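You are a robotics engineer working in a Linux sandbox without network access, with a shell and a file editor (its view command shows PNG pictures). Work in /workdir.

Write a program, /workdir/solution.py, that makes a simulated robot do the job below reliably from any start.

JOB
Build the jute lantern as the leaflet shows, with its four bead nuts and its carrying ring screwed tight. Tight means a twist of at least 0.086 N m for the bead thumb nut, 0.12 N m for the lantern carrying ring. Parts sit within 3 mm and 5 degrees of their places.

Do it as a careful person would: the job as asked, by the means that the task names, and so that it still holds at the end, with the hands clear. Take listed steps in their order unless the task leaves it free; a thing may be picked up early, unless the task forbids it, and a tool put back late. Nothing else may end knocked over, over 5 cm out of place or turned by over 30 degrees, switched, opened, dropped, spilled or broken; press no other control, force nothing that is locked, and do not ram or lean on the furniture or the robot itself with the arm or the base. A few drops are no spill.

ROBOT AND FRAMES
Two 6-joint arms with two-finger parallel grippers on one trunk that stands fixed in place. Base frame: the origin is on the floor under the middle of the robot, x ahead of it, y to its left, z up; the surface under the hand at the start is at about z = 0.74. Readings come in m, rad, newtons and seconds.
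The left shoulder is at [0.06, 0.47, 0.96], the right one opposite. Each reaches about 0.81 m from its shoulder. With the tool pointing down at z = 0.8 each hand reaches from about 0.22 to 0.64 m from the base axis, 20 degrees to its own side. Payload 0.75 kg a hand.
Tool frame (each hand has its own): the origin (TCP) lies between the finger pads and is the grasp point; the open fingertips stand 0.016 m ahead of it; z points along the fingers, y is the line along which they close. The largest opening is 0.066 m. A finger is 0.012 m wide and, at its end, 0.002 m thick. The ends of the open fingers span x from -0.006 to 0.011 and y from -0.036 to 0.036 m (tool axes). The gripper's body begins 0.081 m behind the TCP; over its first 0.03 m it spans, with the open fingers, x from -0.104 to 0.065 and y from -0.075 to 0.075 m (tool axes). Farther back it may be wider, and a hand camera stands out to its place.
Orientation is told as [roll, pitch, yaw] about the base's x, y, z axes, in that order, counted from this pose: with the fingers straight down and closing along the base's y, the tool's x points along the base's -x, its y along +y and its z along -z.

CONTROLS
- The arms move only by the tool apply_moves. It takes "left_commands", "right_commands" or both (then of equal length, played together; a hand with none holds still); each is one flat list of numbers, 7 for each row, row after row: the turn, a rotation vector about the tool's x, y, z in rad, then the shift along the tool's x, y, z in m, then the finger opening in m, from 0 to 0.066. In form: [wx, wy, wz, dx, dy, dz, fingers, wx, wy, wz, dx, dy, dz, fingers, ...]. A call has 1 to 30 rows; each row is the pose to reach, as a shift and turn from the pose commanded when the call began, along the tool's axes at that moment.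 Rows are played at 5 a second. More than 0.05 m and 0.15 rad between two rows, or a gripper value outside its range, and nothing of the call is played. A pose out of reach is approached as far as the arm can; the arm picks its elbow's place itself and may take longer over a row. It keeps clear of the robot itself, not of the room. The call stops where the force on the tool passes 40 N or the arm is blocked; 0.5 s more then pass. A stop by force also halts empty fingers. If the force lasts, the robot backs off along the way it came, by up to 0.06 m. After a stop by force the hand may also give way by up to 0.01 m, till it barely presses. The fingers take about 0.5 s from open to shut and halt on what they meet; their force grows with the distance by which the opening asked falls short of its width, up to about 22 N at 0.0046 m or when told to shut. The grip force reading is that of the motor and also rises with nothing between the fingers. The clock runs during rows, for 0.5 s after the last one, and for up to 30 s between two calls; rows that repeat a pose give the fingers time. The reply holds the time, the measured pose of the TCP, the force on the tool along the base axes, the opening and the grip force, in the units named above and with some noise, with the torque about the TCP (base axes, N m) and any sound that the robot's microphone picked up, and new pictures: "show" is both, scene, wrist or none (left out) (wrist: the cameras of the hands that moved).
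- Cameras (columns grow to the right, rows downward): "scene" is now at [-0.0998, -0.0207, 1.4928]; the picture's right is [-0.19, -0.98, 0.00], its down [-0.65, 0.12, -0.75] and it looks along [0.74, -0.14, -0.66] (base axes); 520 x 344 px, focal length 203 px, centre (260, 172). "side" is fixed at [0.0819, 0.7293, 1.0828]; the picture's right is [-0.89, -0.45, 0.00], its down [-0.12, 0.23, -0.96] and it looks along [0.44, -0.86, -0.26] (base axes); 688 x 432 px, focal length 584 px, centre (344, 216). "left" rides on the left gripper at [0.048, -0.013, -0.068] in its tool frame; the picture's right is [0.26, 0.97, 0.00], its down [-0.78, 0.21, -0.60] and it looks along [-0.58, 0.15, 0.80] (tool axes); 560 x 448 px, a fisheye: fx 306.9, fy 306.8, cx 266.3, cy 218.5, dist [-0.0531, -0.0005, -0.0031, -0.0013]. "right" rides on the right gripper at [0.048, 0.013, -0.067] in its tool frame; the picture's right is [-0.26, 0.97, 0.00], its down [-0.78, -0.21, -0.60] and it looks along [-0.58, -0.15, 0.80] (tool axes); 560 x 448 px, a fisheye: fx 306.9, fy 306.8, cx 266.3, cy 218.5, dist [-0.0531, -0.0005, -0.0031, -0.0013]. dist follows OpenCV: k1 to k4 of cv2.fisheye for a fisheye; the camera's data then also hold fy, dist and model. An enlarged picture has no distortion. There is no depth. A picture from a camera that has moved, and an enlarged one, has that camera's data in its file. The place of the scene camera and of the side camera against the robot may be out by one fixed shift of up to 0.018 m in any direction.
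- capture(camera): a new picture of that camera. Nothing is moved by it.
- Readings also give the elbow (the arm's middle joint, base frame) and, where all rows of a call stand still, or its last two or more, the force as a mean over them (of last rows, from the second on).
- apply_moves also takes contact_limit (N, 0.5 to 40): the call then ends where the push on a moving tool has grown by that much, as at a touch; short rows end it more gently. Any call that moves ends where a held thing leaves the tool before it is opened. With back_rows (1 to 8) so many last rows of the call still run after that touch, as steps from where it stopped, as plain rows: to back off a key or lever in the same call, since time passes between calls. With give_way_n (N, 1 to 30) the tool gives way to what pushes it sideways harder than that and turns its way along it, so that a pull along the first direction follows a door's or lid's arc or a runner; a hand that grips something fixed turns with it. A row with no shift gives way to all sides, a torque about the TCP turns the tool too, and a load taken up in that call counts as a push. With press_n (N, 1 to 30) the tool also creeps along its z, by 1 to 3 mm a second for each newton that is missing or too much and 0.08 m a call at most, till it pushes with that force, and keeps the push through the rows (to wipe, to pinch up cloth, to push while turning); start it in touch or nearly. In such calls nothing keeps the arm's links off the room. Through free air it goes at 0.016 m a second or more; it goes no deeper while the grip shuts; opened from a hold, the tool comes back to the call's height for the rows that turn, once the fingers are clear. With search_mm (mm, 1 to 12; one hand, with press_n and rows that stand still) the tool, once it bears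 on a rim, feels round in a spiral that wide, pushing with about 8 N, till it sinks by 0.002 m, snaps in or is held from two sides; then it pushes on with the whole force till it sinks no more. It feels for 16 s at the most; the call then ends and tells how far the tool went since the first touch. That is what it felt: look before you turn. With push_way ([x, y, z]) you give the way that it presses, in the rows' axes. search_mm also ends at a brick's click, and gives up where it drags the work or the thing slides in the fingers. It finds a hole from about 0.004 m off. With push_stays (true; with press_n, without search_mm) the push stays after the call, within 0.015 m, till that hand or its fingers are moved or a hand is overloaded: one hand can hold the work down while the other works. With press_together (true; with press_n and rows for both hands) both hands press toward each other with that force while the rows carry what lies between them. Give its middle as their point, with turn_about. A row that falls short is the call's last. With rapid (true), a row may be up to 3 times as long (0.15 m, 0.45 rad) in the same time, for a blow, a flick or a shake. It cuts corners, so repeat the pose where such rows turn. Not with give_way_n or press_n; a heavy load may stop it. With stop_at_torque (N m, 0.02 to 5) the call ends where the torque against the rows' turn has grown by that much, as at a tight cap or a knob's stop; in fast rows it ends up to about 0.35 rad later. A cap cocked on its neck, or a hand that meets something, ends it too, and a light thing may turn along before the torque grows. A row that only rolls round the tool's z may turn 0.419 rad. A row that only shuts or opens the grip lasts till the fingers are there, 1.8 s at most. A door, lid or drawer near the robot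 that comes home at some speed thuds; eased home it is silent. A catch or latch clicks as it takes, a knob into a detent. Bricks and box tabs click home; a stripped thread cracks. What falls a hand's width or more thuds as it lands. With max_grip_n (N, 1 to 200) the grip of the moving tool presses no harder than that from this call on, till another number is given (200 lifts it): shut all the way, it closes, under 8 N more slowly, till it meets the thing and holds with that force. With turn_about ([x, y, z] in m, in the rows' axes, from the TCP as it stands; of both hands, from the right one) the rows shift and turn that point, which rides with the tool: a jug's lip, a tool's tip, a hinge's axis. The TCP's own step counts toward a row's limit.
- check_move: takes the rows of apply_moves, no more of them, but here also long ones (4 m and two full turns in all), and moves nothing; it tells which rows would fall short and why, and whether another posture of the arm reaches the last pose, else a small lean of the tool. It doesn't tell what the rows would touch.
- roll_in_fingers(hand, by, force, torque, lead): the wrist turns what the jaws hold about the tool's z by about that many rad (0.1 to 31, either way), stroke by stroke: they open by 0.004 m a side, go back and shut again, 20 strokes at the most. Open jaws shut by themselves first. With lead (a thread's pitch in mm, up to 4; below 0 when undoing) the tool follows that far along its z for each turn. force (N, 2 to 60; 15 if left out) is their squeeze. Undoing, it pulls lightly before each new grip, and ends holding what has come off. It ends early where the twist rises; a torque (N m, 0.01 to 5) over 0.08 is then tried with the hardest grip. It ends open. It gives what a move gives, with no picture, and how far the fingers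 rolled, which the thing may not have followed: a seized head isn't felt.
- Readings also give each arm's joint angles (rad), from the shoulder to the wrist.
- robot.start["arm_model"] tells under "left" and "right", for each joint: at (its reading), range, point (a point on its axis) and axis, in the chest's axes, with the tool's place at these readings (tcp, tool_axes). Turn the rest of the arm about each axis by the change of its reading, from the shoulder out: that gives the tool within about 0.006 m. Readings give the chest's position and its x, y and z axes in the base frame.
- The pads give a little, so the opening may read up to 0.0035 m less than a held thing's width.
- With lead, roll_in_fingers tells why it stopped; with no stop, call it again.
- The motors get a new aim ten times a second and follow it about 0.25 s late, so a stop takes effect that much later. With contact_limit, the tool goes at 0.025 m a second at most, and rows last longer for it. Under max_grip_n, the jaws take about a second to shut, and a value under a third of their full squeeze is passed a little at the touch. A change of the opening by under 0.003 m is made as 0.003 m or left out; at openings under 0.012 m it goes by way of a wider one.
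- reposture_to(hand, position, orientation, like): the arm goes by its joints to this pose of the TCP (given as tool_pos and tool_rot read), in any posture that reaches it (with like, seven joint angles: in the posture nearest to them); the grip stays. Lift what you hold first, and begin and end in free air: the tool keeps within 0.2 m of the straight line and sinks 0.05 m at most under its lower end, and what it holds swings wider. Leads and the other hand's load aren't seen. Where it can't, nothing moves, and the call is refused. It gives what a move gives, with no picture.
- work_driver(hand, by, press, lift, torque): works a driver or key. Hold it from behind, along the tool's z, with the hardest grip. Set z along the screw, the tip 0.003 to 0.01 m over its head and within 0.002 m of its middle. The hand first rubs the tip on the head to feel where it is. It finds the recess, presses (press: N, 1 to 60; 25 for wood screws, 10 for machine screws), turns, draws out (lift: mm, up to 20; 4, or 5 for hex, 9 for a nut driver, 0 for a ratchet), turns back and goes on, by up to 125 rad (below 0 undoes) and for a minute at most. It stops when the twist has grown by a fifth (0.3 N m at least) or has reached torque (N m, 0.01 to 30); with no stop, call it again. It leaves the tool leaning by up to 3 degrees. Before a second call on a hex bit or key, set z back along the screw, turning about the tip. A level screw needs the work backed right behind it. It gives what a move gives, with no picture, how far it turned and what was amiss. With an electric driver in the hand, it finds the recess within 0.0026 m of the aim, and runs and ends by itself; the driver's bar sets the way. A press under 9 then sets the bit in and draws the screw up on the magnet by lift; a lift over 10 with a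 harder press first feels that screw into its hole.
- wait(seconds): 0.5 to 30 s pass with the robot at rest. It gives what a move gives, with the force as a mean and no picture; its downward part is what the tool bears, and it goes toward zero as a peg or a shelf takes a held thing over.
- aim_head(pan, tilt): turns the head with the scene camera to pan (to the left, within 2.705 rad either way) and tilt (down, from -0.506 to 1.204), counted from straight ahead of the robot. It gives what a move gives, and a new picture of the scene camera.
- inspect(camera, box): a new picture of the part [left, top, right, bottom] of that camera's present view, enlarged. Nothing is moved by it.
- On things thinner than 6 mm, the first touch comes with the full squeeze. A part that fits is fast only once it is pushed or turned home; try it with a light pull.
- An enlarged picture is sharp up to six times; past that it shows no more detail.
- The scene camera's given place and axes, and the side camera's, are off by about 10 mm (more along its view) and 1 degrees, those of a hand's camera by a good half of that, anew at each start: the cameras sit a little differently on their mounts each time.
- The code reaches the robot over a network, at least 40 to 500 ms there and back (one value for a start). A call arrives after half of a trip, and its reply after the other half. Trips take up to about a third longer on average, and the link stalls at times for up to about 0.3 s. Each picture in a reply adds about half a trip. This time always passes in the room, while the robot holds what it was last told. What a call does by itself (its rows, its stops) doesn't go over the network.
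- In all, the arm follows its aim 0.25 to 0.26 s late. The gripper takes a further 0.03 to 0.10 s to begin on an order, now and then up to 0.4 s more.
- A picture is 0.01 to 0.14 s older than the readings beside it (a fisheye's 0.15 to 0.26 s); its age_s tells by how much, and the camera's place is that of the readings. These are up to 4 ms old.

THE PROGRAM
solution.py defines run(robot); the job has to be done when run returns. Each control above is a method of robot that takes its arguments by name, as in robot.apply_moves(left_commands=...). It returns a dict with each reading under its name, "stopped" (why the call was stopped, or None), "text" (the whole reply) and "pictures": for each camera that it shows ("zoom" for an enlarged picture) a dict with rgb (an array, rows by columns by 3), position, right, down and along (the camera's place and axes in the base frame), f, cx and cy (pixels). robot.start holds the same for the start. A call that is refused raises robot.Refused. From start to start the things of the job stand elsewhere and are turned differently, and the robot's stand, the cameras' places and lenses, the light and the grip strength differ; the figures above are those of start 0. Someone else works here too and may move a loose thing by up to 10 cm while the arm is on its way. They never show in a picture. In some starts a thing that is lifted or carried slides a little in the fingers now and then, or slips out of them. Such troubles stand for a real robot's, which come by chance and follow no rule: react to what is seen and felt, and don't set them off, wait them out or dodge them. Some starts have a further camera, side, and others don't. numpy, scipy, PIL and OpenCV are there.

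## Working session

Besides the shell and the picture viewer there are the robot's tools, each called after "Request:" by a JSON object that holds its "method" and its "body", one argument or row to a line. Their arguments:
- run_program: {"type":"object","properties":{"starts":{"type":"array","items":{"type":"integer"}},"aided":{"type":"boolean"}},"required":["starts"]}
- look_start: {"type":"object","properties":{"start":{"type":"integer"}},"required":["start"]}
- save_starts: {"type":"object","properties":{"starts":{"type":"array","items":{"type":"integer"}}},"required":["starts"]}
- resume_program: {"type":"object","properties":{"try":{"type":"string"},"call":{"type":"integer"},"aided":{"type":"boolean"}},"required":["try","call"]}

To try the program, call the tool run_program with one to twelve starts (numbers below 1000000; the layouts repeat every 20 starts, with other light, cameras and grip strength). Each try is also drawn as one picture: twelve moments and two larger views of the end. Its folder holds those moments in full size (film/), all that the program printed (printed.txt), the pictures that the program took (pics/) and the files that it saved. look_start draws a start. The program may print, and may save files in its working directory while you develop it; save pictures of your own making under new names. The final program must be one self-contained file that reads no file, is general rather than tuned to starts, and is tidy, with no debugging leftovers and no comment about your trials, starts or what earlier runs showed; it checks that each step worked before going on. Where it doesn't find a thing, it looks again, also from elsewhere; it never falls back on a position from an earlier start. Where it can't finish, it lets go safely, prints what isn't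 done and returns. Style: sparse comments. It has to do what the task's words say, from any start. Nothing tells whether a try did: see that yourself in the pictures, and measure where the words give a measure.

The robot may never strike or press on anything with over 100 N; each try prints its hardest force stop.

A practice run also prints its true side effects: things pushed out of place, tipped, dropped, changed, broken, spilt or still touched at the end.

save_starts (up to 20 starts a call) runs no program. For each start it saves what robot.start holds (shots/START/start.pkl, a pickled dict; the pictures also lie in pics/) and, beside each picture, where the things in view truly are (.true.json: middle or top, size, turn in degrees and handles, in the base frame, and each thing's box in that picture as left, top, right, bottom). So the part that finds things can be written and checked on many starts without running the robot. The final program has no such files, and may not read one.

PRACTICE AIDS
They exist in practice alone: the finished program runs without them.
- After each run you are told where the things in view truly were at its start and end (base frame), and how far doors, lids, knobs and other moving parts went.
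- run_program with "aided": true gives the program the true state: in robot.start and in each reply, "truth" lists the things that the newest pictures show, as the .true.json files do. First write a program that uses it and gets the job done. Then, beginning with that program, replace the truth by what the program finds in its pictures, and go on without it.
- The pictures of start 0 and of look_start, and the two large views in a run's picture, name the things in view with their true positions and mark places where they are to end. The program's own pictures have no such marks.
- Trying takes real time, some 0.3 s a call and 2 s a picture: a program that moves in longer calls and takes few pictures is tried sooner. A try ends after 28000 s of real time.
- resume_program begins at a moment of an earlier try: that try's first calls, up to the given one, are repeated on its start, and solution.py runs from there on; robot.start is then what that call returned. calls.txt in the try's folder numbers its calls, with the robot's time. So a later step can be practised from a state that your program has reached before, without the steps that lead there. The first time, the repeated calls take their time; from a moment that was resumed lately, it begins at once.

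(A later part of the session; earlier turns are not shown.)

```bash
cd /workdir; cat src/a_geom.py src/b_shapes.py
```

```text
"""Builds the jute lantern: finds the kit, plans tilted grasps, and seats each part under the cameras."""
import itertools

import cv2
import numpy as np
from scipy.spatial import ConvexHull
from scipy.spatial.transform import Rotation

MM = 1e-3
DEG = np.pi / 180
UP = np.array([0.0, 0.0, 1.0])
EYE = np.eye(3)
norm = np.linalg.norm


# ---------------------------------------------------------------- geometry

def vec(*values):
    return np.array(values, float)


def unit(v):
    return v / np.maximum(norm(v, axis=-1, keepdims=True), 1e-12)


def wrap(angle, period=2 * np.pi):
    return (angle + period / 2) % period - period / 2


def axis_turn(angle, i, j):
    angle = np.asarray(angle, float)
    R = np.zeros(angle.shape + (3, 3))
    R[..., 3 - i - j, 3 - i - j] = 1
    R[..., i, i] = R[..., j, j] = np.cos(angle)
    R[..., j, i] = np.sin(angle)
    R[..., i, j] = -R[..., j, i]
    return R


def rot_x(angle):
    return axis_turn(angle, 1, 2)


def rot_y(angle):
    return axis_turn(angle, 2, 0)


def rot_z(angle):
    return axis_turn(angle, 0, 1)


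def turn(w):
    return Rotation.from_rotvec(w).as_matrix()


def turn_vector(R):
    return Rotation.from_matrix(R).as_rotvec()


def shortest_turn(a, b):
    axis = np.cross(a, b)
    if norm(axis) < 1e-9:
        return EYE if a @ b > 0 else turn(np.pi * unit(np.cross(a, [0.3, 0.5, 0.8])))
    return turn(unit(axis) * np.arctan2(norm(axis), a @ b))


def frame(R=EYE, p=(0.0, 0.0, 0.0)):
    R, p = np.asarray(R, float), np.asarray(p, float)
    T = np.zeros(np.broadcast_shapes(R.shape[:-2], p.shape[:-1]) + (4, 4))
    T[..., :3, :3] = R
    T[..., :3, 3] = p
    T[..., 3, 3] = 1
    return T


def at(x, y, z, yaw=0.0):
    return frame(rot_z(yaw), (x, y, z))


def inv(T):
    R = np.swapaxes(T[..., :3, :3], -1, -2)
    return frame(R, -(R @ T[..., :3, 3:])[..., 0])


def carry(T, points):
    return points @ np.swapaxes(T[..., :3, :3], -1, -2) + (T[..., None, :3, 3] if np.ndim(points) > 1 else T[:3, 3])


def shifted(T, step):
    return frame(T[..., :3, :3], T[..., :3, 3] + step)


def nudged(T, twist):
    return frame(turn(twist[:3]) @ T[:3, :3], T[:3, 3] + twist[3:])


def twist_between(A, B):
    return np.r_[turn_vector(B[:3, :3] @ A[:3, :3].T), B[:3, 3] - A[:3, 3]]


def turned_about(T, R, point):
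    return frame(R, point - R @ point) @ T


def spread(lean, yaw, side, height):
    return np.diag(vec(lean * DEG, lean * DEG, yaw * DEG, side * MM, side * MM, height * MM) ** 2)


def lean_of(T):
    return float(np.arccos(np.clip(T[2, 2], -1, 1)))


def yaw_of(T):
    return float(np.arctan2(T[1, 0] - T[0, 1], T[0, 0] + T[1, 1]))


def circle(n, phase=0.0):
    a = (np.arange(n) + phase) * 2 * np.pi / n
    return np.c_[np.cos(a), np.sin(a), np.zeros(n)]


# ---------------------------------------------------------------- shapes (given in mm)

# Log brightness, red-green and yellow-blue of each surface, and how far its hue may stray.
COLOURS = dict(unknown=(0, 0, 0, 9), mat=(-0.45, -0.5, -0.27, 0.22), table=(-0.4, 0.29, 0.29, 0.18),
               wood=(0.1, 0.14, 0.4, 0.2), burnt=(-0.9, 0.2, 0.35, 0.3), walnut=(-0.7, 0.26, 0.18, 0.22),
               hollow=(-1.5, 0.15, 0.12, 0.3), pocket=(-0.3, 0.16, 0.46, 0.22), paper=(0.0, 0.03, 0.2, 0.45),
               jute=(-0.05, 0.16, 0.27, 0.22), red=(-0.6, 0.95, 0.5, 0.4), brass=(-0.3, 0.1, 0.7, 0.5),
               wax=(0.4, 0.02, 0.08, 0.2), steel=(0, 0, 0, 9), robot=(-1.3, 0.0, 0.0, 0.2))
PAINT = {name: i for i, name in enumerate(COLOURS)}
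PALETTE = np.array(list(COLOURS.values()), float)


class Shape:
    """Convex solids, for hiding and for clearance, and the outline samples that pictures are matched to."""

    def __init__(self, step=1.5):
        self.step = step
        self.solids, self.rows, self.bead, self.rim_only = [], [], None, False

    def solid(self, corners, paint, side=None, hard=True):
        corners = np.array(corners, float) * MM
        planes = np.unique(ConvexHull(corners).equations.round(7), axis=0)
        paints = np.where(np.abs(planes[:, 2]) < 0.3, PAINT[side or paint], PAINT[paint])
        middle = (corners.min(0) + corners.max(0)) / 2
        self.solids.append((planes, paints, middle, norm(corners - middle, axis=1).max(), hard, corners))

    def block(self, low, high, paint, side=None, edges=True, hard=True, R=EYE):
        corners = np.array(list(itertools.product(*zip(low, high))), float) @ R.T
        self.solid(corners, paint, side, hard)
        for i, j in itertools.combinations(range(8), 2):
            if edges and i ^ j in (1, 2, 4):
                self.line(corners[i], corners[j])

    def drum(self, radius, low, high, paint, centre=(0, 0), top=None, sides=20, hard=True, side=None):
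        ring = circle(sides) * (1 + 1 / np.cos(np.pi / sides)) / 2
        self.solid(np.r_[ring * radius + [*centre, low], ring * (top or radius) + [*centre, high]], paint, side, hard)

    def samples(self, points, tangents, length, radius, weight):
        for r in ([radius, -radius] if radius else [0]):
            n = len(points)
            self.rows.append(np.c_[points * MM, tangents, np.full((n, 3), [length * MM, r * MM, weight])])

    def line(self, a, b, radius=0.0, weight=1.0, trim=0.8):
        a, b = vec(*a), vec(*b)
        length = norm(b - a)
        n = max(int(length / self.step + 0.013), 2)
        t = (trim + (np.arange(n)[:, None] + 0.5) / n * (length - 2 * trim)) / length
        self.samples(a + (b - a) * t, np.tile((b - a) / length, (n, 1)), length / n, radius, weight)

    def loop(self, corners, z, **kw):
        for a, b in zip(corners, corners[1:] + corners[:1]):
            self.line((*a, z), (*b, z), **kw)

    def square(self, half, z, centre=(0, 0), **kw):
        self.loop([(centre[0] + i * half, centre[1] + j * half) for i, j in ((1, 1), (-1, 1), (-1, -1), (1, -1))], z, **kw)

    def round(self, radius, centre, tube=0.0, weight=1.0, R=EYE):
        n = max(int(2 * np.pi * radius / self.step), 16)
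        ring = circle(n)
        self.samples(ring * radius @ R.T + centre, np.cross(UP, ring) @ R.T, 2 * np.pi * radius / n, tube, weight)

    def finish(self):
        self.rows = np.concatenate(self.rows) if self.rows else np.zeros((0, 9))
        self.rank = np.arange(len(self.rows)) * 0.618034 % 1
        self.corners = np.concatenate([s[5] for s in self.solids])
        self.middle = (self.corners.min(0) + self.corners.max(0)) / 2
        self.radius = norm(self.corners - self.middle, axis=1).max()
        return self

    def outline(self, eye):
        """Points, tangents, lengths, weights and ranks of the edges as seen from eye (the shape's own axes)."""
        points, tangents, radius = self.rows[:, :3].copy(), self.rows[:, 3:6], self.rows[:, 7:8]
        ray = eye - points
        ray -= tangents * np.sum(ray * tangents, 1, keepdims=True)
        sine = np.minimum(np.abs(radius) / np.maximum(norm(ray, axis=1, keepdims=True), 1e-6), 1)
        points += unit(ray) * sine * np.abs(radius) + np.cross(tangents, unit(ray)) * np.sqrt(1 - sine ** 2) * radius
        out = [points, tangents, self.rows[:, 6], self.rows[:, 8], self.rank]
        if self.rim_only:
            planes = self.solids[0][0]
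            touches = np.abs(points @ planes[:, :3].T + planes[:, 3]) < 0.02 * MM
            facing = planes[:, :3] @ eye + planes[:, 3] > 0
            out[3] = out[3] * (np.any(touches & facing, 1) & np.any(touches & ~facing, 1))
        if self.bead:
            view = unit(eye)
            ring = circle(48) @ shortest_turn(UP, view).T
            sine = min(9 * MM / norm(eye), 1)
            extra = [self.bead(ring * np.sqrt(1 - sine ** 2) + view * sine) * MM, np.cross(view, ring),
                     np.full(48, 1.3 * MM), np.ones(48), np.arange(48) * 0.618034 % 1]
            out = [np.concatenate(pair) for pair in zip(out, extra)]
        return out


CORNERS = [(1, 1), (-1, 1), (-1, -1), (1, -1)]
DIM = dict(rod=46.0, rod_r=2.35, rod_top=141.0, thread=122.0, base=61.8, deck=18.0, pocket=10.3, recess=25.6,
           cr_out=72.0, cr_in=63.0, cr_h=10.0, cr_l=39.0, cr_m=8.0, mat_x0=-190.0, mat_x1=129.0, mat_y=389.5, mat_t=9.0,
           st_x0=-20.0, st_x1=80.0, st_y=335.0, st_l=48.0, st_w=11.1, st_h=16.0,
           post=10.0, post_h=106.0, groove=3.0, groove_in=5.7, bore=2.9,
           pan_w=39.5, pan_t=2.5, pan_h=98.0, pan_f=8.8, plate=61.9, plate_t=8.0, window=31.6, hole=3.0,
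           roof=65.6, eave=30.0, eave_lo=26.3, peak=13.5, peak_z=55.5, band0=55.5, band1=49.0, knob=15.0, knob_z=67.0,
           stud=2.9, stud_z=77.0, plug=31.0,
           sock=25.0, sock_in=21.0, sock_h=18.0, sock_floor=3.0, wax=19.0, wax_h=39.0,
           bead=10.4, bead_h=7.5, bead_n=3.5, bead_hole=2.5, ring=15.0, ring_t=4.0, ring_z=30.0, hub=11.0, hub_h=13.0)


def make_bench(d):
    s = Shape(step=4)
    s.block((-230, -600, -40), (330, 600, -d['mat_t']), 'table', edges=False)
    s.block((d['mat_x0'], -d['mat_y'], -d['mat_t']), (d['mat_x1'], d['mat_y'], 0), 'mat', edges=False)
    outline = [(d['mat_x0'], -d['mat_y']), (d['mat_x1'], -d['mat_y']), (d['mat_x1'], d['mat_y']), (d['mat_x0'], d['mat_y'])]
    s.loop(outline, 0, weight=0.7)
    s.step = 2
    for x in (d['st_x0'], d['st_x1']):
        for y in (-d['st_y'], d['st_y']):
            s.block((x - d['st_w'], y - d['st_l'], 0), (x + d['st_w'], y + d['st_l'], d['st_h']), 'wood', edges=False)
            for z in (0, d['st_h']):
                s.loop([(x + i * d['st_w'], y + j * d['st_l']) for i, j in CORNERS], z, trim=3)
    return s.finish()


def make_base(d):
    s = Shape()
    half, deck, out, inner = d['base'], d['deck'], d['cr_out'], d['cr_in']
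    s.block((-half, -half, 0), (half, half, deck), 'wood', 'burnt', edges=False)
    s.square(half, deck, trim=5)
    s.square(half, 0, trim=5, weight=0.5)
    s.drum(d['recess'], deck - 1, deck + 0.02, 'pocket', hard=False)
    s.round(d['recess'], (0, 0, deck))
    for k, (i, j) in enumerate(CORNERS):
        x, y, w, R = i * d['rod'], j * d['rod'], d['pocket'], rot_z(k * np.pi / 2)
        s.block((x - w, y - w, deck - 1), (x + w, y + w, deck + 0.02), 'pocket', edges=False, hard=False)
        s.square(w, deck, (x, y))
        s.block((inner, -d['cr_m'], 0), (out, d['cr_m'], d['cr_h']), 'wood', R=R)
        s.block((inner, d['cr_l'], 0), (out, out, d['cr_h']), 'wood', R=R)
        s.block((inner, -out, 0), (out, -d['cr_l'], d['cr_h']), 'wood', R=R)
    return s.finish()


def make_rod(d):
    s = Shape()
    s.drum(d['rod_r'], d['deck'], d['rod_top'], 'steel', sides=10)
    s.line((0, 0, d['deck']), (0, 0, d['thread']), d['rod_r'], weight=0.5)
    s.line((0, 0, d['thread']), (0, 0, d['rod_top']), d['rod_r'])
    s.round(2.0, (0, 0, d['rod_top'] - 0.5))
    return s.finish()


def make_post(d):
    """Grooves face its +x and +y."""
    s = Shape()
    w, h, g, deep = d['post'], d['post_h'], d['groove'], d['groove_in']
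    s.block((-w, -w, 0), (w, w, h), 'walnut', edges=False)
    s.block((deep, -g, -0.02), (w + 0.02, g, h + 0.02), 'hollow', edges=False, hard=False)
    s.block((-g, deep, -0.02), (g, w + 0.02, h + 0.02), 'hollow', edges=False, hard=False)
    s.drum(d['bore'], -0.02, h + 0.02, 'hollow', sides=12, hard=False)
    section = [(-w, -w), (w, -w), (w, -g), (deep, -g), (deep, g), (w, g), (w, w), (g, w), (g, deep), (-g, deep), (-g, w), (-w, w)]
    for z in (0, h):
        s.loop(section, z, weight=1.5, trim=0.5)
        s.round(d['bore'], (0, 0, z))
    for x, y in section:
        if max(abs(x), abs(y)) == w:
            s.line((x, y, 0), (x, y, h), weight=1.0 if abs(x) == abs(y) else 0.5)
    return s.finish()


def make_panel(d):
    """Stands on its origin and faces along x."""
    s = Shape()
    t, w, h, f = d['pan_t'], d['pan_w'], d['pan_h'], d['pan_f']
    s.block((-t, -w, 0), (t, w, h), 'wood')
    s.block((-t - 0.02, f - w, f), (t + 0.02, w - f, h - f), 'paper', edges=False, hard=False)
    for x in (-t, t):
        field = [(x, f - w, f), (x, w - f, f), (x, w - f, h - f), (x, f - w, h - f)]
        for a, b in zip(field, field[1:] + field[:1]):
            s.line(a, b, weight=0.4)
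    return s.finish()


def make_plate(d):
    s = Shape()
    w, t, gap = d['plate'], d['plate_t'], d['window']
    for k, (i, j) in enumerate(CORNERS):
        s.block((gap, -w, 0), (w, w, t), 'wood', 'burnt', edges=False, R=rot_z(k * np.pi / 2))
        s.drum(d['hole'], -0.02, t + 0.02, 'hollow', (i * d['rod'], j * d['rod']), sides=12, hard=False)
        for z in (0, t):
            s.round(d['hole'], (i * d['rod'], j * d['rod'], z))
    for z in (0, t):
        s.square(w, z, trim=5)
        s.square(gap, z)
    return s.finish()


def make_roof(d):
    s = Shape()

    def level(half):
        z = d['eave'] + (d['peak_z'] - d['eave']) * (d['roof'] - half) / (d['roof'] - d['peak'])
        return [(i * half, j * half, z) for i, j in CORNERS]

    s.solid(level(d['roof']) + level(d['peak']) + [(x, y, d['eave_lo']) for x, y, _ in level(d['roof'])], 'jute')
    s.solid([(x, y, z + 0.05) for x, y, z in level(d['band0']) + level(d['band1'])], 'red', hard=False)
    s.block((-d['plug'], -d['plug'], 0), (d['plug'], d['plug'], d['eave_lo']), 'unknown', edges=False)
    s.square(d['roof'], d['eave'], trim=3)
    s.square(d['roof'], d['eave_lo'], trim=3, weight=0.6)
    for half in (d['band0'], d['band1']):
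        s.square(half, level(half)[0][2], trim=3, weight=0.6)
    s.drum(d['knob'], d['peak_z'], d['knob_z'], 'walnut')
    s.line((0, 0, d['peak_z']), (0, 0, d['knob_z']), d['knob'], weight=1.5)
    s.round(d['knob'], (0, 0, d['knob_z']), weight=1.5)
    s.round(d['knob'], (0, 0, d['peak_z']))
    s.drum(d['stud'], d['knob_z'], d['stud_z'], 'brass', sides=12)
    s.line((0, 0, d['knob_z']), (0, 0, d['stud_z']), d['stud'], weight=1.5)
    return s.finish()


def make_socket(d):
    s = Shape()
    s.drum(d['sock'], 0, d['sock_h'], 'brass', sides=28, side='steel')
    s.drum(d['sock_in'], 1, d['sock_h'] + 0.02, 'steel', sides=28, hard=False)
    s.line((0, 0, 0), (0, 0, d['sock_h']), d['sock'])
    for radius, z in ((d['sock'], 0), (d['sock'], d['sock_h']), (d['sock_in'], d['sock_h'])):
        s.round(radius, (0, 0, z))
    return s.finish()


def make_candle(d):
    s = Shape()
    s.drum(d['wax'], 0, d['wax_h'], 'wax', sides=24)
    s.drum(3.5, d['wax_h'], 57, 'brass', top=1.5, sides=8)
    s.line((0, 0, 0), (0, 0, d['wax_h']), d['wax'])
    for z in (0, d['wax_h']):
        s.round(d['wax'], (0, 0, z))
    return s.finish()


def make_nut(d):
    """Its origin is its middle."""
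    s = Shape(step=1)
    axes, power = vec(d['bead'], d['bead_h']), d['bead_n'] / (d['bead_n'] - 1)

    def farthest(ways):
        scaled = np.c_[norm(ways[:, :2], axis=1), np.abs(ways[:, 2])] * axes
        r, z = (axes * (scaled / norm(scaled, power, axis=1, keepdims=True)) ** (power - 1)).T
        return np.c_[unit(ways[:, :2]) * r[:, None], z * np.sign(ways[:, 2])]

    s.bead = farthest
    s.solid(s.bead(np.concatenate([circle(12, k / 2) * np.cos(a) + UP * np.sin(a)
                                   for k, a in enumerate(np.linspace(-1.45, 1.45, 7))])), 'red')
    s.drum(d['bead_hole'], -d['bead_h'], d['bead_h'], 'hollow', sides=10, hard=False)
    for z in (-d['bead_h'], d['bead_h']):
        s.round(d['bead_hole'], (0, 0, z), weight=1.5)
    return s.finish()


def make_ring(d):
    """Stands on its hub; the loop lies in its x-z plane."""
    s = Shape()
    s.drum(d['hub'], 0, d['hub_h'], 'walnut')
    s.line((0, 0, 0), (0, 0, d['hub_h']), d['hub'], weight=1.5)
    for z in (0, d['hub_h']):
        s.round(d['hub'], (0, 0, z), weight=1.5)
    R, centre = rot_x(np.pi / 2), vec(0, 0, d['ring_z'])
    s.round(d['ring'], centre, d['ring_t'], weight=0.7, R=R)
    spokes, section = circle(12) @ R.T, circle(6) * d['ring_t'] * 1.08
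    rims = [centre + np.outer(d['ring'] + section[:, 0], spoke) + np.outer(section[:, 1], R[:, 2]) for spoke in spokes]
    for k in range(12):
        s.solid(np.r_[rims[k - 1], rims[k]], 'jute')
    return s.finish()
```

```bash
cd /workdir; cat src/c_vision.py; cat dev/lib.py
```

```text
# ---------------------------------------------------------------- matching shapes to pictures

class Body:
    """A thing or a camera: its pose in the kit's frame and how unsure that is."""

    def __init__(self, name, T, shape=None, cov=None):
        self.name, self.T, self.shape, self.cov = name, T, shape, cov

    @property
    def p(self):
        return self.T[:3, 3]


def given_pose(picture):
    u, _, v = np.linalg.svd(np.c_[picture['right'], picture['down'], picture['along']])
    return frame(u @ v, picture['position'])


class Lens:
    def __init__(self, picture):
        self.f = vec(picture['f'], picture.get('fy', picture['f']))
        self.centre = vec(picture['cx'], picture['cy']) - 0.5
        self.dist = np.array(picture['dist'], float) if picture.get('model') == 'fisheye' else None
        self.size = vec(*picture['rgb'].shape[1::-1])

    def bend(self, angle):
        return angle * (1 + sum(k * angle ** (2 * i + 2) for i, k in enumerate(self.dist)))

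    def project(self, local):
        if self.dist is None:
            return local[:, :2] / np.maximum(local[:, 2:], 1e-4) * self.f + self.centre
        angle = np.minimum(np.arctan2(norm(local[:, :2], axis=1), local[:, 2]), 1.45)
        return unit(local[:, :2]) * self.bend(angle)[:, None] * self.f + self.centre

    def rays(self, pixels):
        flat = (pixels - self.centre) / self.f
        if self.dist is None:
            return unit(np.c_[flat, np.ones(len(flat))])
        angles = np.linspace(0, 1.45, 600)
        angle = np.interp(norm(flat, axis=1), self.bend(angles), angles)[:, None]
        return np.c_[unit(flat) * np.sin(angle), np.cos(angle)]

    def shows(self, pixels, margin=3):
        inside = np.all((pixels > margin) & (pixels < self.size - 1 - margin), axis=1)
        return inside if self.dist is None else inside & (norm((pixels - self.centre) / self.f, axis=1) < 0.96)


def tones(rgb):
    r, g, b = np.moveaxis(np.log((rgb.astype(np.float32) + 10) / 180), -1, 0)
    return np.stack([(r + g + b) / 3, r - g, (r + g) / 2 - b], -1)


class View:
    def __init__(self, picture, camera):
        self.camera, self.lens, self.rgb = camera, Lens(picture), picture['rgb']
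        self.levels = {}

    def level(self, k):
        if k not in self.levels:
            self.levels = {k: cv2.GaussianBlur(self.rgb.astype(np.float32), (0, 0), 0.6 * k)}
        return self.levels[k]

    def project(self, points):
        return self.lens.project(carry(inv(self.camera.T), np.atleast_2d(points)))

    def rays(self, pixels):
        return self.lens.rays(np.atleast_2d(pixels)) @ self.camera.T[:3, :3].T

    def on_level(self, pixels, z):
        rays = self.rays(pixels)
        return self.camera.p + rays * ((z - self.camera.p[2]) / np.minimum(rays[:, 2], -1e-3))[:, None]


def cast(eye, rays, things):
    """For each ray: distance, index of the thing hit, paint and upward part of the normal."""
    n = len(rays)
    depth, owner, paint, rise = np.full(n, 9.0), np.full(n, -1), np.zeros(n, int), np.zeros(n)

    def near(origin, ways, middle, radius):
        gap = middle - origin
        rest = gap @ gap - radius ** 2
        return np.flatnonzero(ways @ gap > np.sqrt(rest)) if rest > 0 else np.arange(len(ways))

    for k, thing in enumerate(things):
        shape, R = thing.shape, thing.T[:3, :3]
        some = near(eye, rays, R @ shape.middle + thing.p, shape.radius)
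        if not len(some):
            continue
        origin, ways = (eye - thing.p) @ R, rays[some] @ R
        for planes, paints, middle, radius, _, _ in shape.solids:
            few = near(origin, ways, middle, radius)
            if not len(few):
                continue
            slope = ways[few] @ planes[:, :3].T
            t = -(planes[:, :3] @ origin + planes[:, 3]) / np.where(slope == 0, 1e-12, slope)
            entering = np.where(slope < 0, t, -np.inf)
            face, enter = entering.argmax(1), entering.max(1)
            hit = (enter > 0) & (enter < np.where(slope >= 0, t, np.inf).min(1)) & (enter < depth[some[few]])
            i, face = some[few[hit]], face[hit]
            depth[i], owner[i], paint[i], rise[i] = enter[hit], k, paints[face], planes[face, :3] @ R[2]
    return depth, owner, paint, rise


def visible_edges(view, things, wanted, spacing):
    """Outline samples of the wanted things that this view shows, with the surfaces on their two sides."""
    eye, parts = view.camera.p, []
    for k, thing in enumerate(things):
        if thing in wanted:
            points, tangents, *rest = thing.shape.outline(carry(inv(thing.T), eye))
            parts.append([carry(thing.T, points), tangents @ thing.T[:3, :3].T, *rest, np.full(len(points), k)])
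    X, tangent, length, weight, rank, owner = (np.concatenate(p) for p in zip(*parts))
    index = np.concatenate([np.arange(len(p[0])) for p in parts])
    uv = view.project(X)
    along = (view.project(X + tangent * 1e-5) - uv) / 1e-5
    distance = norm(X - eye, axis=1)
    keep = np.flatnonzero(view.lens.shows(uv) & (weight > 0) & (rank * spacing < norm(along, axis=1) * length)
                          & ((X - eye) @ view.camera.T[:3, 2] > 0.2 * distance))
    X, uv, weight, owner, index, distance = X[keep], uv[keep], weight[keep], owner[keep], index[keep], distance[keep]
    normal = unit(along[keep]) @ vec([0, 1], [-1, 0])
    grain = distance / view.lens.f[0]
    aside = normal * np.maximum(0.8, 0.45 * MM / grain)[:, None]
    depth, hit, paint, rise = (a.reshape(2, -1) for a in cast(eye, view.rays(np.r_[uv - aside, uv + aside]), things))
    slack = 3.5 * MM + 4 * grain
    own = hit == owner
    seen = np.any(own & (np.abs(depth - distance) < 2 * slack), 0) & np.all(depth > distance - np.where(own, 2, 1) * slack, 0)
    seen &= np.any(depth > distance - 0.3 * MM - grain, 0) | ((depth[0] + depth[1]) / 2 > distance - slack / 3)
    flat = np.all(own, 0) & (paint[0] == paint[1]) & (np.abs(rise[0] - rise[1]) < 0.02) & (rise[0] > 0.7)
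    seen &= ~flat | (np.abs(depth[0] - depth[1]) > slack)
    X, uv, normal = X[seen], uv[seen], normal[seen]
    pull = np.stack([np.sum((view.project(X + EYE[i] * 1e-5) - uv) * normal, 1) for i in range(3)], 1) / 1e-5
    return dict(X=X, uv=uv, normal=normal, pull=pull, weight=weight[seen], owner=owner[seen], index=index[seen],
                paint=paint[:, seen], rise=rise[:, seen])


def hue_match(seen, paint):
    expected = PALETTE[paint][:, None]
    bleach = np.clip((seen[..., 0] - 0.05) / 0.3, 0, 1) + 0.6 * np.clip((-1.2 - seen[..., 0]) / 0.7, 0, 1)
    hue = expected[..., 1:3]
    share = np.sum(seen[..., 1:] * hue, -1) / np.maximum(np.sum(hue * hue, -1), 1e-6)
    miss = seen[..., 1:] - hue * np.clip(share, 0.85 * (1 - bleach), 1.3)[..., None]
    return np.exp(-0.5 * np.sum(miss * miss, -1) / expected[..., 3] ** 2)


def edge_candidates(view, edges, scale, reach, count=4):
    """The likeliest places of each edge along its normal (pixels), and their strengths."""
    steps = np.arange(-reach - 3, reach + 4) * scale
    normal = edges['normal']
    colour = 0
    for side in (-1.5, 0, 1.5):
        middle = edges['uv'] + normal[:, ::-1] * [side * scale, -side * scale]
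        grid = (middle[:, None] + normal[:, None] * steps[:, None]).astype(np.float32)
        colour = colour + cv2.remap(view.level(scale), grid, None, cv2.INTER_LINEAR, borderMode=cv2.BORDER_REPLICATE) / 3
    profile = tones(colour)
    change = profile[:, 4:-2] - profile[:, 2:-4]
    size = norm(change * [1, 1.3, 1], axis=-1)
    paint = edges['paint']
    shade = PALETTE[paint, 0] + 0.35 * edges['rise']
    known = np.all(PALETTE[paint, 3] < 1, 0)
    contrast = np.where(known, shade[1] - shade[0], 0)[:, None]
    doubt = np.where(change[..., 0] * contrast < 0, np.clip(np.abs(contrast) / 0.3 - 0.9, 0, 1), 0)
    hue = np.where(known[:, None], PALETTE[paint[1], 1:3] - PALETTE[paint[0], 1:3], 0)
    hue_step = np.sum(change[..., 1:] * unit(hue)[:, None], -1)
    by_hue = norm(hue, axis=1)[:, None] > 0.55
    size = np.where(by_hue, 1.3 * np.maximum(hue_step, 0) + 0.2 * size, size)
    trust = (0.04 + hue_match(profile[:, :-6], paint[0]) * hue_match(profile[:, 6:], paint[1])) * (1 - 0.85 * doubt * ~by_hue)
    before, centre, after = size[:, :-2], size[:, 1:-1], size[:, 2:]
    strength = np.where((centre > before) & (centre >= after), centre ** 2 / (centre ** 2 + 0.006) * trust[:, 1:-1], 0)
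    strength *= 0.4 + 0.6 * centre / np.maximum(centre.max(1, keepdims=True), 1e-6)
    best = np.argsort(-strength, 1)[:, :count]
    rows = np.arange(len(best))[:, None]
    slope = colour[:, 2:] - colour[:, :-2]
    way = slope[rows, best + 3] / (colour[rows, best + 4] + 10) ** 2
    way = np.where(by_hue[..., None], (hue @ vec([1, -1, 0], [0.5, 0.5, -1]))[:, None] / (colour[rows, best + 4] + 10), way)
    near = np.sum(slope[rows[..., None], best[..., None] + np.arange(1, 6)] * way[:, :, None], -1)
    top = 1 + near[..., 1:4].argmax(-1)
    before, centre, after = (np.take_along_axis(near, top[..., None] + k, -1)[..., 0] for k in (-1, 0, 1))
    place = steps[best + 2 + top] + scale * np.clip(0.5 * (after - before) / np.maximum(2 * centre - before - after, 1e-9), -0.5, 0.5)
    return place, strength[rows, best]


def settle(J, place, strength, weight, width, mean, root, starts):
    """Annealed soft matching in units of the prior, from several starts; returns the best step and its information."""
    A = (J @ root / width[:, None]).astype(np.float32)
    place = ((place - (J @ mean)[:, None]) / width[:, None]).astype(np.float32)
    strength, weight, size = strength.astype(np.float32), weight.astype(np.float32), A.shape[1]
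    z, loose = starts
    z = z.astype(np.float32)
    pairs = (A[:, :, None] * A[:, None, :]).reshape(len(A), -1)
    for n, sigma in enumerate(np.r_[np.geomspace(max(loose, 1.0), 1.0, 7), 1.0, 1.0].astype(np.float32)):
        miss = place - (z @ A.T)[:, :, None]
        fitness = strength * np.exp(np.maximum(-0.5 * (miss / sigma) ** 2, -30))
        total = fitness.sum(2) + 0.12
        score = np.log(total / 0.12) @ weight * 0.25 - 0.5 * np.sum(z * z, 1)
        if n in (4, 8):
            order = np.argsort(-score)[:6 if n == 4 else 1]
            z, miss, fitness, total = z[order], miss[order], fitness[order], total[order]
        share = weight / total * 0.25 / sigma ** 2
        H = ((fitness.sum(2) * share) @ pairs).reshape(-1, size, size).astype(float) + np.eye(size)
        z = z + np.linalg.solve(H, (((fitness * miss).sum(2) * share) @ A - z)[..., None])[..., 0].astype(np.float32)
    return z[0].astype(float), H[0], 1 - 0.12 / total[0]


def fit(views, things, free, wanted=None, starts=24, rounds=4, spacing=7.0):
    """Moves the free bodies so that the outlines of the wanted things fall on the pictures' edges.

    Returns, for each wanted thing, the share of its visible outline that was found and the number of its samples.
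    """
    wanted = things if wanted is None else wanted
    prior = [body.T for body in free]
    size = 6 * len(free)
    root = np.zeros((size, size))
    for k, body in enumerate(free):
        values, axes = np.linalg.eigh(body.cov)
        root[6 * k:6 * k + 6, 6 * k:6 * k + 6] = axes * np.sqrt(np.maximum(values, 1e-14))
    doubt, random, result = root, np.random.default_rng(0), {thing: (0.0, 0) for thing in wanted}
    for n in range(rounds):
        rows = []
        for view in views:
            edges = visible_edges(view, things, wanted, spacing * (1.5 if n == 0 and rounds > 2 else 1))
            if not len(edges['X']):
                continue
            J = np.zeros((len(edges['X']), size))
            for k, body in enumerate(free):
                sign = -np.ones(len(J)) if body is view.camera else (edges['owner'] == things.index(body) if body in things else 0)
                J[:, 6 * k:6 * k + 6] = np.c_[np.cross(edges['X'] - body.p, edges['pull']), edges['pull']] * np.reshape(sign, (-1, 1))
            unsure = np.percentile(norm(J @ doubt, axis=1), 75)
            scale = int(np.clip(round(unsure / 6), 1, 6))
            place, strength = edge_candidates(view, edges, scale, int(np.clip(2.8 * unsure / scale + 5, 6, 26)))
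            grain = norm(edges['pull'], axis=1) * MM
            width = np.hypot(0.8 * scale, 0.2 * grain)
            rows.append((J, place, strength, edges['weight'], width, edges['owner'], np.full(len(J), unsure) / width))
            edges.update(place=place, strength=strength)
            view.edges = edges
        if not rows:
            return result
        J, place, strength, weight, width, owner, loose = (np.concatenate(part) for part in zip(*rows))
        mean = np.concatenate([twist_between(body.T, T) for body, T in zip(free, prior)])
        loose = float(np.percentile(loose, 75))
        count = starts if n == 0 else max(starts // 4, 1) if loose > 2 else 1
        trial = random.normal(size=(count, size)) * 1.2
        trial[0] = 0
        z, H, found = settle(J, place, strength, weight, width, mean, root,
                             (np.linalg.solve(root, doubt @ trial.T - mean[:, None]).T, loose * (0.5 if count > 1 else 1)))
        step = mean + root @ z
        for k, body in enumerate(free):
            body.T = nudged(body.T, step[6 * k:6 * k + 6])
        values, axes = np.linalg.eigh(H)
        doubt = root @ axes * np.minimum(np.maximum(4 / np.sqrt(values), 0.3 ** (n + 1)), 1)
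        result = {thing: (float(found[mine].mean()), int(mine.sum())) if mine.any() else (0.0, 0)
                  for thing in wanted for mine in [owner == things.index(thing)]}
        for view in views:
            view.step = step
        if loose < 2 and np.percentile(np.abs(J @ step) / width, 90) < 0.7:
            break
    cov = root @ np.linalg.solve(H, root.T)
    for k, body in enumerate(free):
        body.cov = cov[6 * k:6 * k + 6, 6 * k:6 * k + 6]
    return result

import glob,os,pickle,sys,time,json
os.environ['OPENBLAS_NUM_THREADS']='1'
for _f in sorted(glob.glob('/workdir/src/*.py')): exec(compile(open(_f).read(),_f,'exec'))
np.set_printoptions(precision=2,suppress=True,linewidth=200)
def overlay(view,things,wanted=None,scale=1.0,spacing=4):
    e=visible_edges(view,things,wanted or things,spacing)
    im=cv2.resize(view.rgb,None,fx=scale,fy=scale,interpolation=cv2.INTER_CUBIC).copy()
    for u in (e['uv']+.5)*scale-.5: cv2.circle(im,tuple(np.round(u*16).astype(int)),12,(255,0,255),-1,cv2.LINE_AA,4)
    return im
def sheet(ims,out,cols=3,labels=None):
    h=max(m.shape[0] for m in ims);w=max(m.shape[1] for m in ims)
    W=np.zeros((h*((len(ims)+cols-1)//cols),w*cols,3),np.uint8)
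    for i,m in enumerate(ims):
        m=np.ascontiguousarray(m).copy()
        if labels: cv2.putText(m,str(labels[i]),(4,16),0,.55,(255,255,0),1,cv2.LINE_AA)
        W[h*(i//cols):h*(i//cols)+m.shape[0],w*(i%cols):w*(i%cols)+m.shape[1]]=m
    cv2.imwrite(out,W[...,::-1])
PL=[(0.54,0.145),(0.59,0.145),(0.59,0.145),(0.54,-0.005),(0.49,0.095),(0.54,0.045),(0.54,0.095),(0.54,-0.005),(0.59,0.095),(0.54,0.045),(0.49,-0.005),(0.49,-0.005),(0.54,0.145),(0.54,0.045),(0.54,0.095),(0.54,0.145),(0.59,0.045),(0.49,0.195),(0.49,0.045),(0.54,0.045)]
def trueB(n): return np.array([PL[n%20][0]-.035,PL[n%20][1]-.19,.749])
def truth(n):
    seen={}
    for f in glob.glob(f'/workdir/shots/{n%20}/pics/*.true.json'):
        for t in json.load(open(f))['things']: seen[(t['name'],tuple(t['centre']))]=t
    return [seen[k] for k in sorted(seen)]
```

```bash
cd /workdir; cat dev/k0.py; cat dev/fing.py; cat dev/geo1.py
```

```text
import numpy as np, pickle, os, sys, time
from scipy.spatial.transform import Rotation as Rot
R0=np.diag([-1.,1,-1])
def Rz(a): c,s=np.cos(a),np.sin(a); return np.array([[c,-s,0],[s,c,0],[0,0,1.]])
def Ry(a): c,s=np.cos(a),np.sin(a); return np.array([[c,0,s],[0,1.,0],[-s,0,c]])
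def Rx(a): c,s=np.cos(a),np.sin(a); return np.array([[1.,0,0],[0,c,-s],[0,s,c]])
def rot(rpy): return Rot.from_euler('xyz',rpy).as_matrix()@R0
def rpy(R): return Rot.from_matrix(R@R0).as_euler('xyz')
TL=0.2
def fk(h,q):
    s=1 if h=='right' else -1
    A=Rz(s*q[0]);R=A@Ry(q[1]+q[2])@Rz(s*q[3])@Ry(q[4])@Rz(s*q[5])
    return np.array([.06,-s*.47,.96])+A@(Ry(q[1])@[.06,0,.3]+Ry(q[1]+q[2])@[0,0,.3])+R[:,2]*TL,R
def ik(h,p,R,flip=False):
    s=1 if h=='right' else -1
    w=np.array(p)-R[:,2]*TL-[.06,-s*.47,.96]
    psi=np.arctan2(w[1],w[0]); r=np.hypot(w[0],w[1]); d=np.linalg.norm(w)
    L1=np.hypot(.06,.3); o=np.arctan2(.06,.3)
    e=np.arccos(np.clip((d*d-L1*L1-.09)/(.6*L1),-1,1))
    a=np.arctan2(r,w[2])-np.arctan2(.3*np.sin(e),L1+.3*np.cos(e))
    M=(Rz(psi)@Ry(a+e)).T@R
    b=np.arccos(np.clip(M[2,2],-1,1)); sg=-1 if flip else 1
    return np.array([s*psi,a-o,e+o,s*np.arctan2(sg*M[1,2],sg*M[0,2]),sg*b,s*np.arctan2(sg*M[2,1],-sg*M[2,0])])
def pose(yaw,tilt): return Rz(yaw)@Ry(np.pi-tilt)
class Dev:
    def __init__(s,robot):
        s.robot=robot; s.LOG=[]; s.last=robot.start; s.cmd={h:s.meas(h) for h in('left','right')}; s.g={'left':.066,'right':.066}; s.n=0
    def keep(s,tag,r):
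        d={k:v for k,v in r.items() if k!='pictures'}
        d['pics']=dict(r.get('pictures',{})); d['cmd']=dict(s.cmd); d['wall']=time.time()
        if 'left_tool_pos' in r: s.last=r
        d['q']={h:s.q(h) for h in('left','right')}; d['meas']={h:s.meas(h) for h in('left','right')}
        s.LOG.append((tag,d)); return r
    def meas(s,h): return np.array(s.last[h+'_tool_pos']),rot(s.last[h+'_tool_rot'])
    def q(s,h): return np.array(s.last[h+'_joint angles'])[[0,1,3,4,5,6]]
    def play(s,h,poses,tag='play',g=None,**kw):
        if g is not None: s.g[h]=g
        fine=[]; p0,Rc=s.cmd[h]
        for p,R in poses:
            p=np.array(p,float); w=Rot.from_matrix(Rc.T@R).as_rotvec(); n=int(max(np.linalg.norm(p-p0)/.049,np.linalg.norm(w)/.148))+1
            fine+=[(p0+(p-p0)*t,Rc@Rot.from_rotvec(w*t).as_matrix()) for t in np.arange(1,n+1)/n]; p0,Rc=p,R
        poses=fine
        for i in range(0,len(poses),30):
            p0,Rc=s.cmd[h]; rows=[]
            for p,R in poses[i:i+30]: rows+=list(Rot.from_matrix(Rc.T@R).as_rotvec())+list(Rc.T@(p-p0))+[s.g[h]]
            r=s.robot.apply_moves(**{h+'_commands':[float(x) for x in rows]},**kw)
            s.cmd[h]=poses[i:i+30][-1]; s.keep(tag,r)
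            if r['stopped']: print('STOP',r['stopped']); break
        return r
    def line(s,h,p,R,tag='line',step=.04,hold=1,**kw):
        p0,Rc=s.cmd[h]; p=np.array(p,float); w=Rot.from_matrix(Rc.T@R).as_rotvec()
        n=int(max(np.linalg.norm(p-p0)/step,np.linalg.norm(w)/.13))+1
        return s.play(h,[(p0+(p-p0)*t,Rc@Rot.from_rotvec(w*t).as_matrix()) for t in np.arange(1,n+1)/n]+[(p,R)]*hold,tag,**kw)
    def jmove(s,h,q1,tag='jmove',**kw):
        c=[ik(h,*s.cmd[h],f) for f in(False,True)]; q0=min(c,key=lambda q:np.abs(q-s.q(h)).sum())
        n=int(np.abs(q1-q0).sum()/.12)+1
        return s.play(h,[fk(h,q0+(q1-q0)*t) for t in np.arange(1,n+1)/n],tag,**kw)
    def cap(s,c,tag='cap'): return s.keep(tag,s.robot.capture(camera=c))['pictures'][c]
    def zoom(s,c,box,tag='zoom'): return s.keep(tag+':'+c,s.robot.inspect(camera=c,box=[float(b) for b in box]))['pictures']['zoom']
    def save(s): pickle.dump(s.LOG,open('log.pkl','wb'))
def px(p,P):
    d=np.array(P)-p['position']; z=d@p['along']
    return np.array([p['cx']+p['f']*(d@p['right'])/z,p['cy']+p['f']*(d@p['down'])/z])
PL=[(0.54,0.145),(0.59,0.145),(0.59,0.145),(0.54,-0.005),(0.49,0.095),(0.54,0.045),(0.54,0.095),(0.54,-0.005),(0.59,0.095),(0.54,0.045),(0.49,-0.005),(0.49,-0.005),(0.54,0.145),(0.54,0.045),(0.54,0.095),(0.54,0.145),(0.59,0.045),(0.49,0.195),(0.49,0.045),(0.54,0.045)]
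def startno(): return int(os.getcwd().split('start')[-1].split('_')[0])
def trueB(n): return np.array([PL[n%20][0]-.035,PL[n%20][1]-.19,0])
def fish(p,P):
    d=np.array(P)-p['position']; v=np.array([d@p['right'],d@p['down']]); r=np.linalg.norm(v); t=np.arctan2(r,d@p['along']); k=p['dist']
    return np.array([p['cx'],p['cy']])+v/r*t*(1+k[0]*t**2+k[1]*t**4+k[2]*t**6+k[3]*t**8)*[p['f'],p['fy']]
def sync(D,h,p,R):
    r=D.robot.reposture_to(hand=h,position=[float(x) for x in p],orientation=[float(x) for x in rpy(R)],like=[float(x) for x in np.insert(ik(h,p,R),2,0)])
    D.cmd[h]=(np.array(p,float),R); D.keep('sync',r)
exec(open('/workdir/dev/lib.py').read()); exec(open('/workdir/dev/bundle.py').read())
F=dict(x0=-2.,x1=8.5,y0=0.,t=1.,sx0=36.,sx1=32.,si=12.,so=42.,gs=100.,tip=16.)
def fingers(d,gap,side):
    s=Shape(step=1.5); s.rim_only=True
    def sec(b): 
        y=gap*d['gs']/200+d['y0']; xa,xb=d['x0']-b*d['sx0']/100,d['x1']+b*d['sx1']/100; ya,yb=y+b*d['si']/100,y+d['t']+b*d['so']/100
        return [(x,side*yy,d['tip']-b) for x,yy in((xa,ya),(xb,ya),(xb,yb),(xa,yb))]
    s.solid(sec(0)+sec(50),'robot')
    for k in range(4):
        a,b=sec(0)[k],sec(36)[k]; n=26; t=(np.arange(n)[:,None]+.5)/n
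        s.samples(vec(*a)+(vec(*b)-a)*t,np.tile(unit(vec(*b)-a),(n,1)),1.6,0,1)
        a,b=sec(0)[k],sec(0)[k-1]; n=(3,12)[k%2]; t=(np.arange(n)[:,None]+.7)/(n+.4)
        s.samples(vec(*a)+(vec(*b)-a)*t,np.tile(unit(vec(*b)-a),(n,1)),2,0,1)
    return s.finish()
def rot(rpy): return Rotation.from_euler('xyz',rpy).as_matrix()@np.diag([-1.,1,-1])
sets=[]; gaps={}
L=pickle.load(open('runs/005_start10/log.pkl','rb')); cam=None
for t,e in L:
    if 'right_finger_gap' in e: g=e['right_finger_gap']*1e3; print(g)
    for c,p in e['pics'].items():
        if 'fing' in t:
            if cam is None: cam=Body('r',inv(frame(e['meas']['right'][1],e['meas']['right'][0]))@given_pose(p),cov=spread(.7,.7,4.5,6))
            gaps[f'f{g}']=g; sets.append(([Body(f'f{g}',frame()),Body(f'f{g}-',frame())],[(cam,[View(p,cam)])]))
for n in range(20):
    st=pickle.load(open(f'shots/{n}/start.pkl','rb'))
    for h in('left','right'):
        p=st['pictures'][h]; cam=Body(h,inv(frame(rot(st[h+'_tool_rot']),st[h+'_tool_pos']))@given_pose(p),cov=spread(.7,.7,4.5,6)); g=st[h+'_finger_gap']*1e3
        gaps[f'f{g}']=g; sets.append(([Body(f'f{g}',frame()),Body(f'f{g}-',frame())],[(cam,[View(p,cam)])]))
make=lambda d:{k+e:fingers(d,g,sd) for k,g in gaps.items() for e,sd in(('',1),('-',-1))}
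S=make(F); cams={id(G[0][0]):G[0][0] for W,G in sets}
for c in cams.values(): c.T0=c.T.copy(); c.cov0=c.cov
def refit(d):
    S=make(d)
    for W,G in sets[:1]+sets[8:]:
        W[0].shape=S[W[0].name]; W[1].shape=S[W[1].name]; c=G[0][0]; c.T=c.T0.copy(); c.cov=c.cov0; c.q=list(fit(G[0][1],W,[c],starts=64,rounds=6).values())[0]; c.cov=c.cov0
d=F
for it in range(4):
    refit(d); d=bundle(sets,d,[k for k in d if k not in(('tip',) if it>1 else ('tip','gs','t'))],make,iters=5,reach0=14,verbose=False,dimsig=4)
    for h in('left','right'):
        tw=np.array([twist_between(c.T0,c.T)/np.r_[[DEG]*3,[MM]*3] for c in cams.values() if c.name==h]); print(h,np.median(tw,0),tw.std(0))
print(np.array([c.q[0] for c in cams.values()]))
for h in('left','right'): print(h,np.mean([c.T0 for c in cams.values() if c.name==h],0).round(4).tolist())
sheet([overlay(G[0][1][0],W,spacing=6) for W,G in [sets[i] for i in(1,3,5,7,8,14)]],'/tmp/a.png',3)
exec(open('/workdir/dev/lib.py').read())
def shapes(d): return {k:globals()['make_'+k](d) for k in 'bench base rod post panel plate roof socket candle nut ring'.split()}
def world(n,S,d):
    B=trueB(n); W=[Body('bench',at(0,0,0),S['bench']),Body('base',at(0,0,0),S['base'])]
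    W+=[Body('rod',at(i*d['rod']*MM,j*d['rod']*MM,0),S['rod']) for i,j in CORNERS]
    for t in truth(n):
        c=np.array(t['centre'])-B; y=t['yaw']*DEG; nm=t['name']
        if t['tilt']: continue
        if 'post' in nm: W.append(Body('post',at(c[0],c[1],0,y),S['post'],spread(.01,1,.3,.01)))
        if 'panel' in nm: W.append(Body('panel',at(c[0],c[1],.002),S['panel'],spread(1,.5,.5,1)))
        if 'plate' in nm: W.append(Body('plate',at(c[0],c[1],.008),S['plate'],spread(.01,.5,.3,.5)))
        if 'roof' in nm: W.append(Body('roof',at(c[0],c[1],0,y),S['roof'],spread(.01,1,1,.01)))
        if 'socket' in nm: W.append(Body('socket',at(c[0],c[1],0),S['socket'],spread(.01,.01,1,.01)))
        if 'candle' == nm[-6:]: W.append(Body('candle',at(c[0],c[1],0),S['candle'],spread(.01,.01,1,.01)))
        if 'nut' in nm: W.append(Body('nut',at(c[0],c[1],.0075),S['nut'],spread(.01,.01,1,.3)))
    return W
def load(run,n):
    L=pickle.load(open(f'/workdir/runs/{run}/log.pkl','rb')); B=trueB(n); out=[]
    for tag,d in L:
        for c,p in d['pics'].items():
            if c!='zoom':
                cam=Body(c,shifted(given_pose(p),-B),cov=spread(2.5,2.5,12,12) if c!='scene' else spread(1,1,15,15))
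                cam.given=cam.T.copy(); cam.read=d; out.append((cam,[]))
            out[-1][1].append(View(p,out[-1][0]))
    return out
if __name__=='__main__':
    S=shapes(DIM); res={}
    for run,n in (('005_start17',17),('005_start4',4)):
        W=world(n,S,DIM); ims=[]; lab=[]; G=load(run,n)
        for cam,views in G:
            t=time.time(); r=fit(views[:1],W,[cam],starts=48,rounds=5); cam.cov=cam.cov*9+spread(.1,.1,.5,.5); r=fit(views,W,[cam],starts=8)
            tw=twist_between(cam.given,cam.T); q=sum(a*b for a,b in r.values())/sum(b for a,b in r.values())
            print(cam.name,tw[:3]/DEG,tw[3:]/MM,round(q,2),round(time.time()-t,2))
            ims.append(overlay(views[0],W,scale=.85)); lab.append(len(lab))
        sheet(ims[:16],f'/tmp/g{n}.png',4,lab); res[n]=[c.T for c,v in G]
    pickle.dump(res,open('/tmp/cams.pkl','wb'))
```

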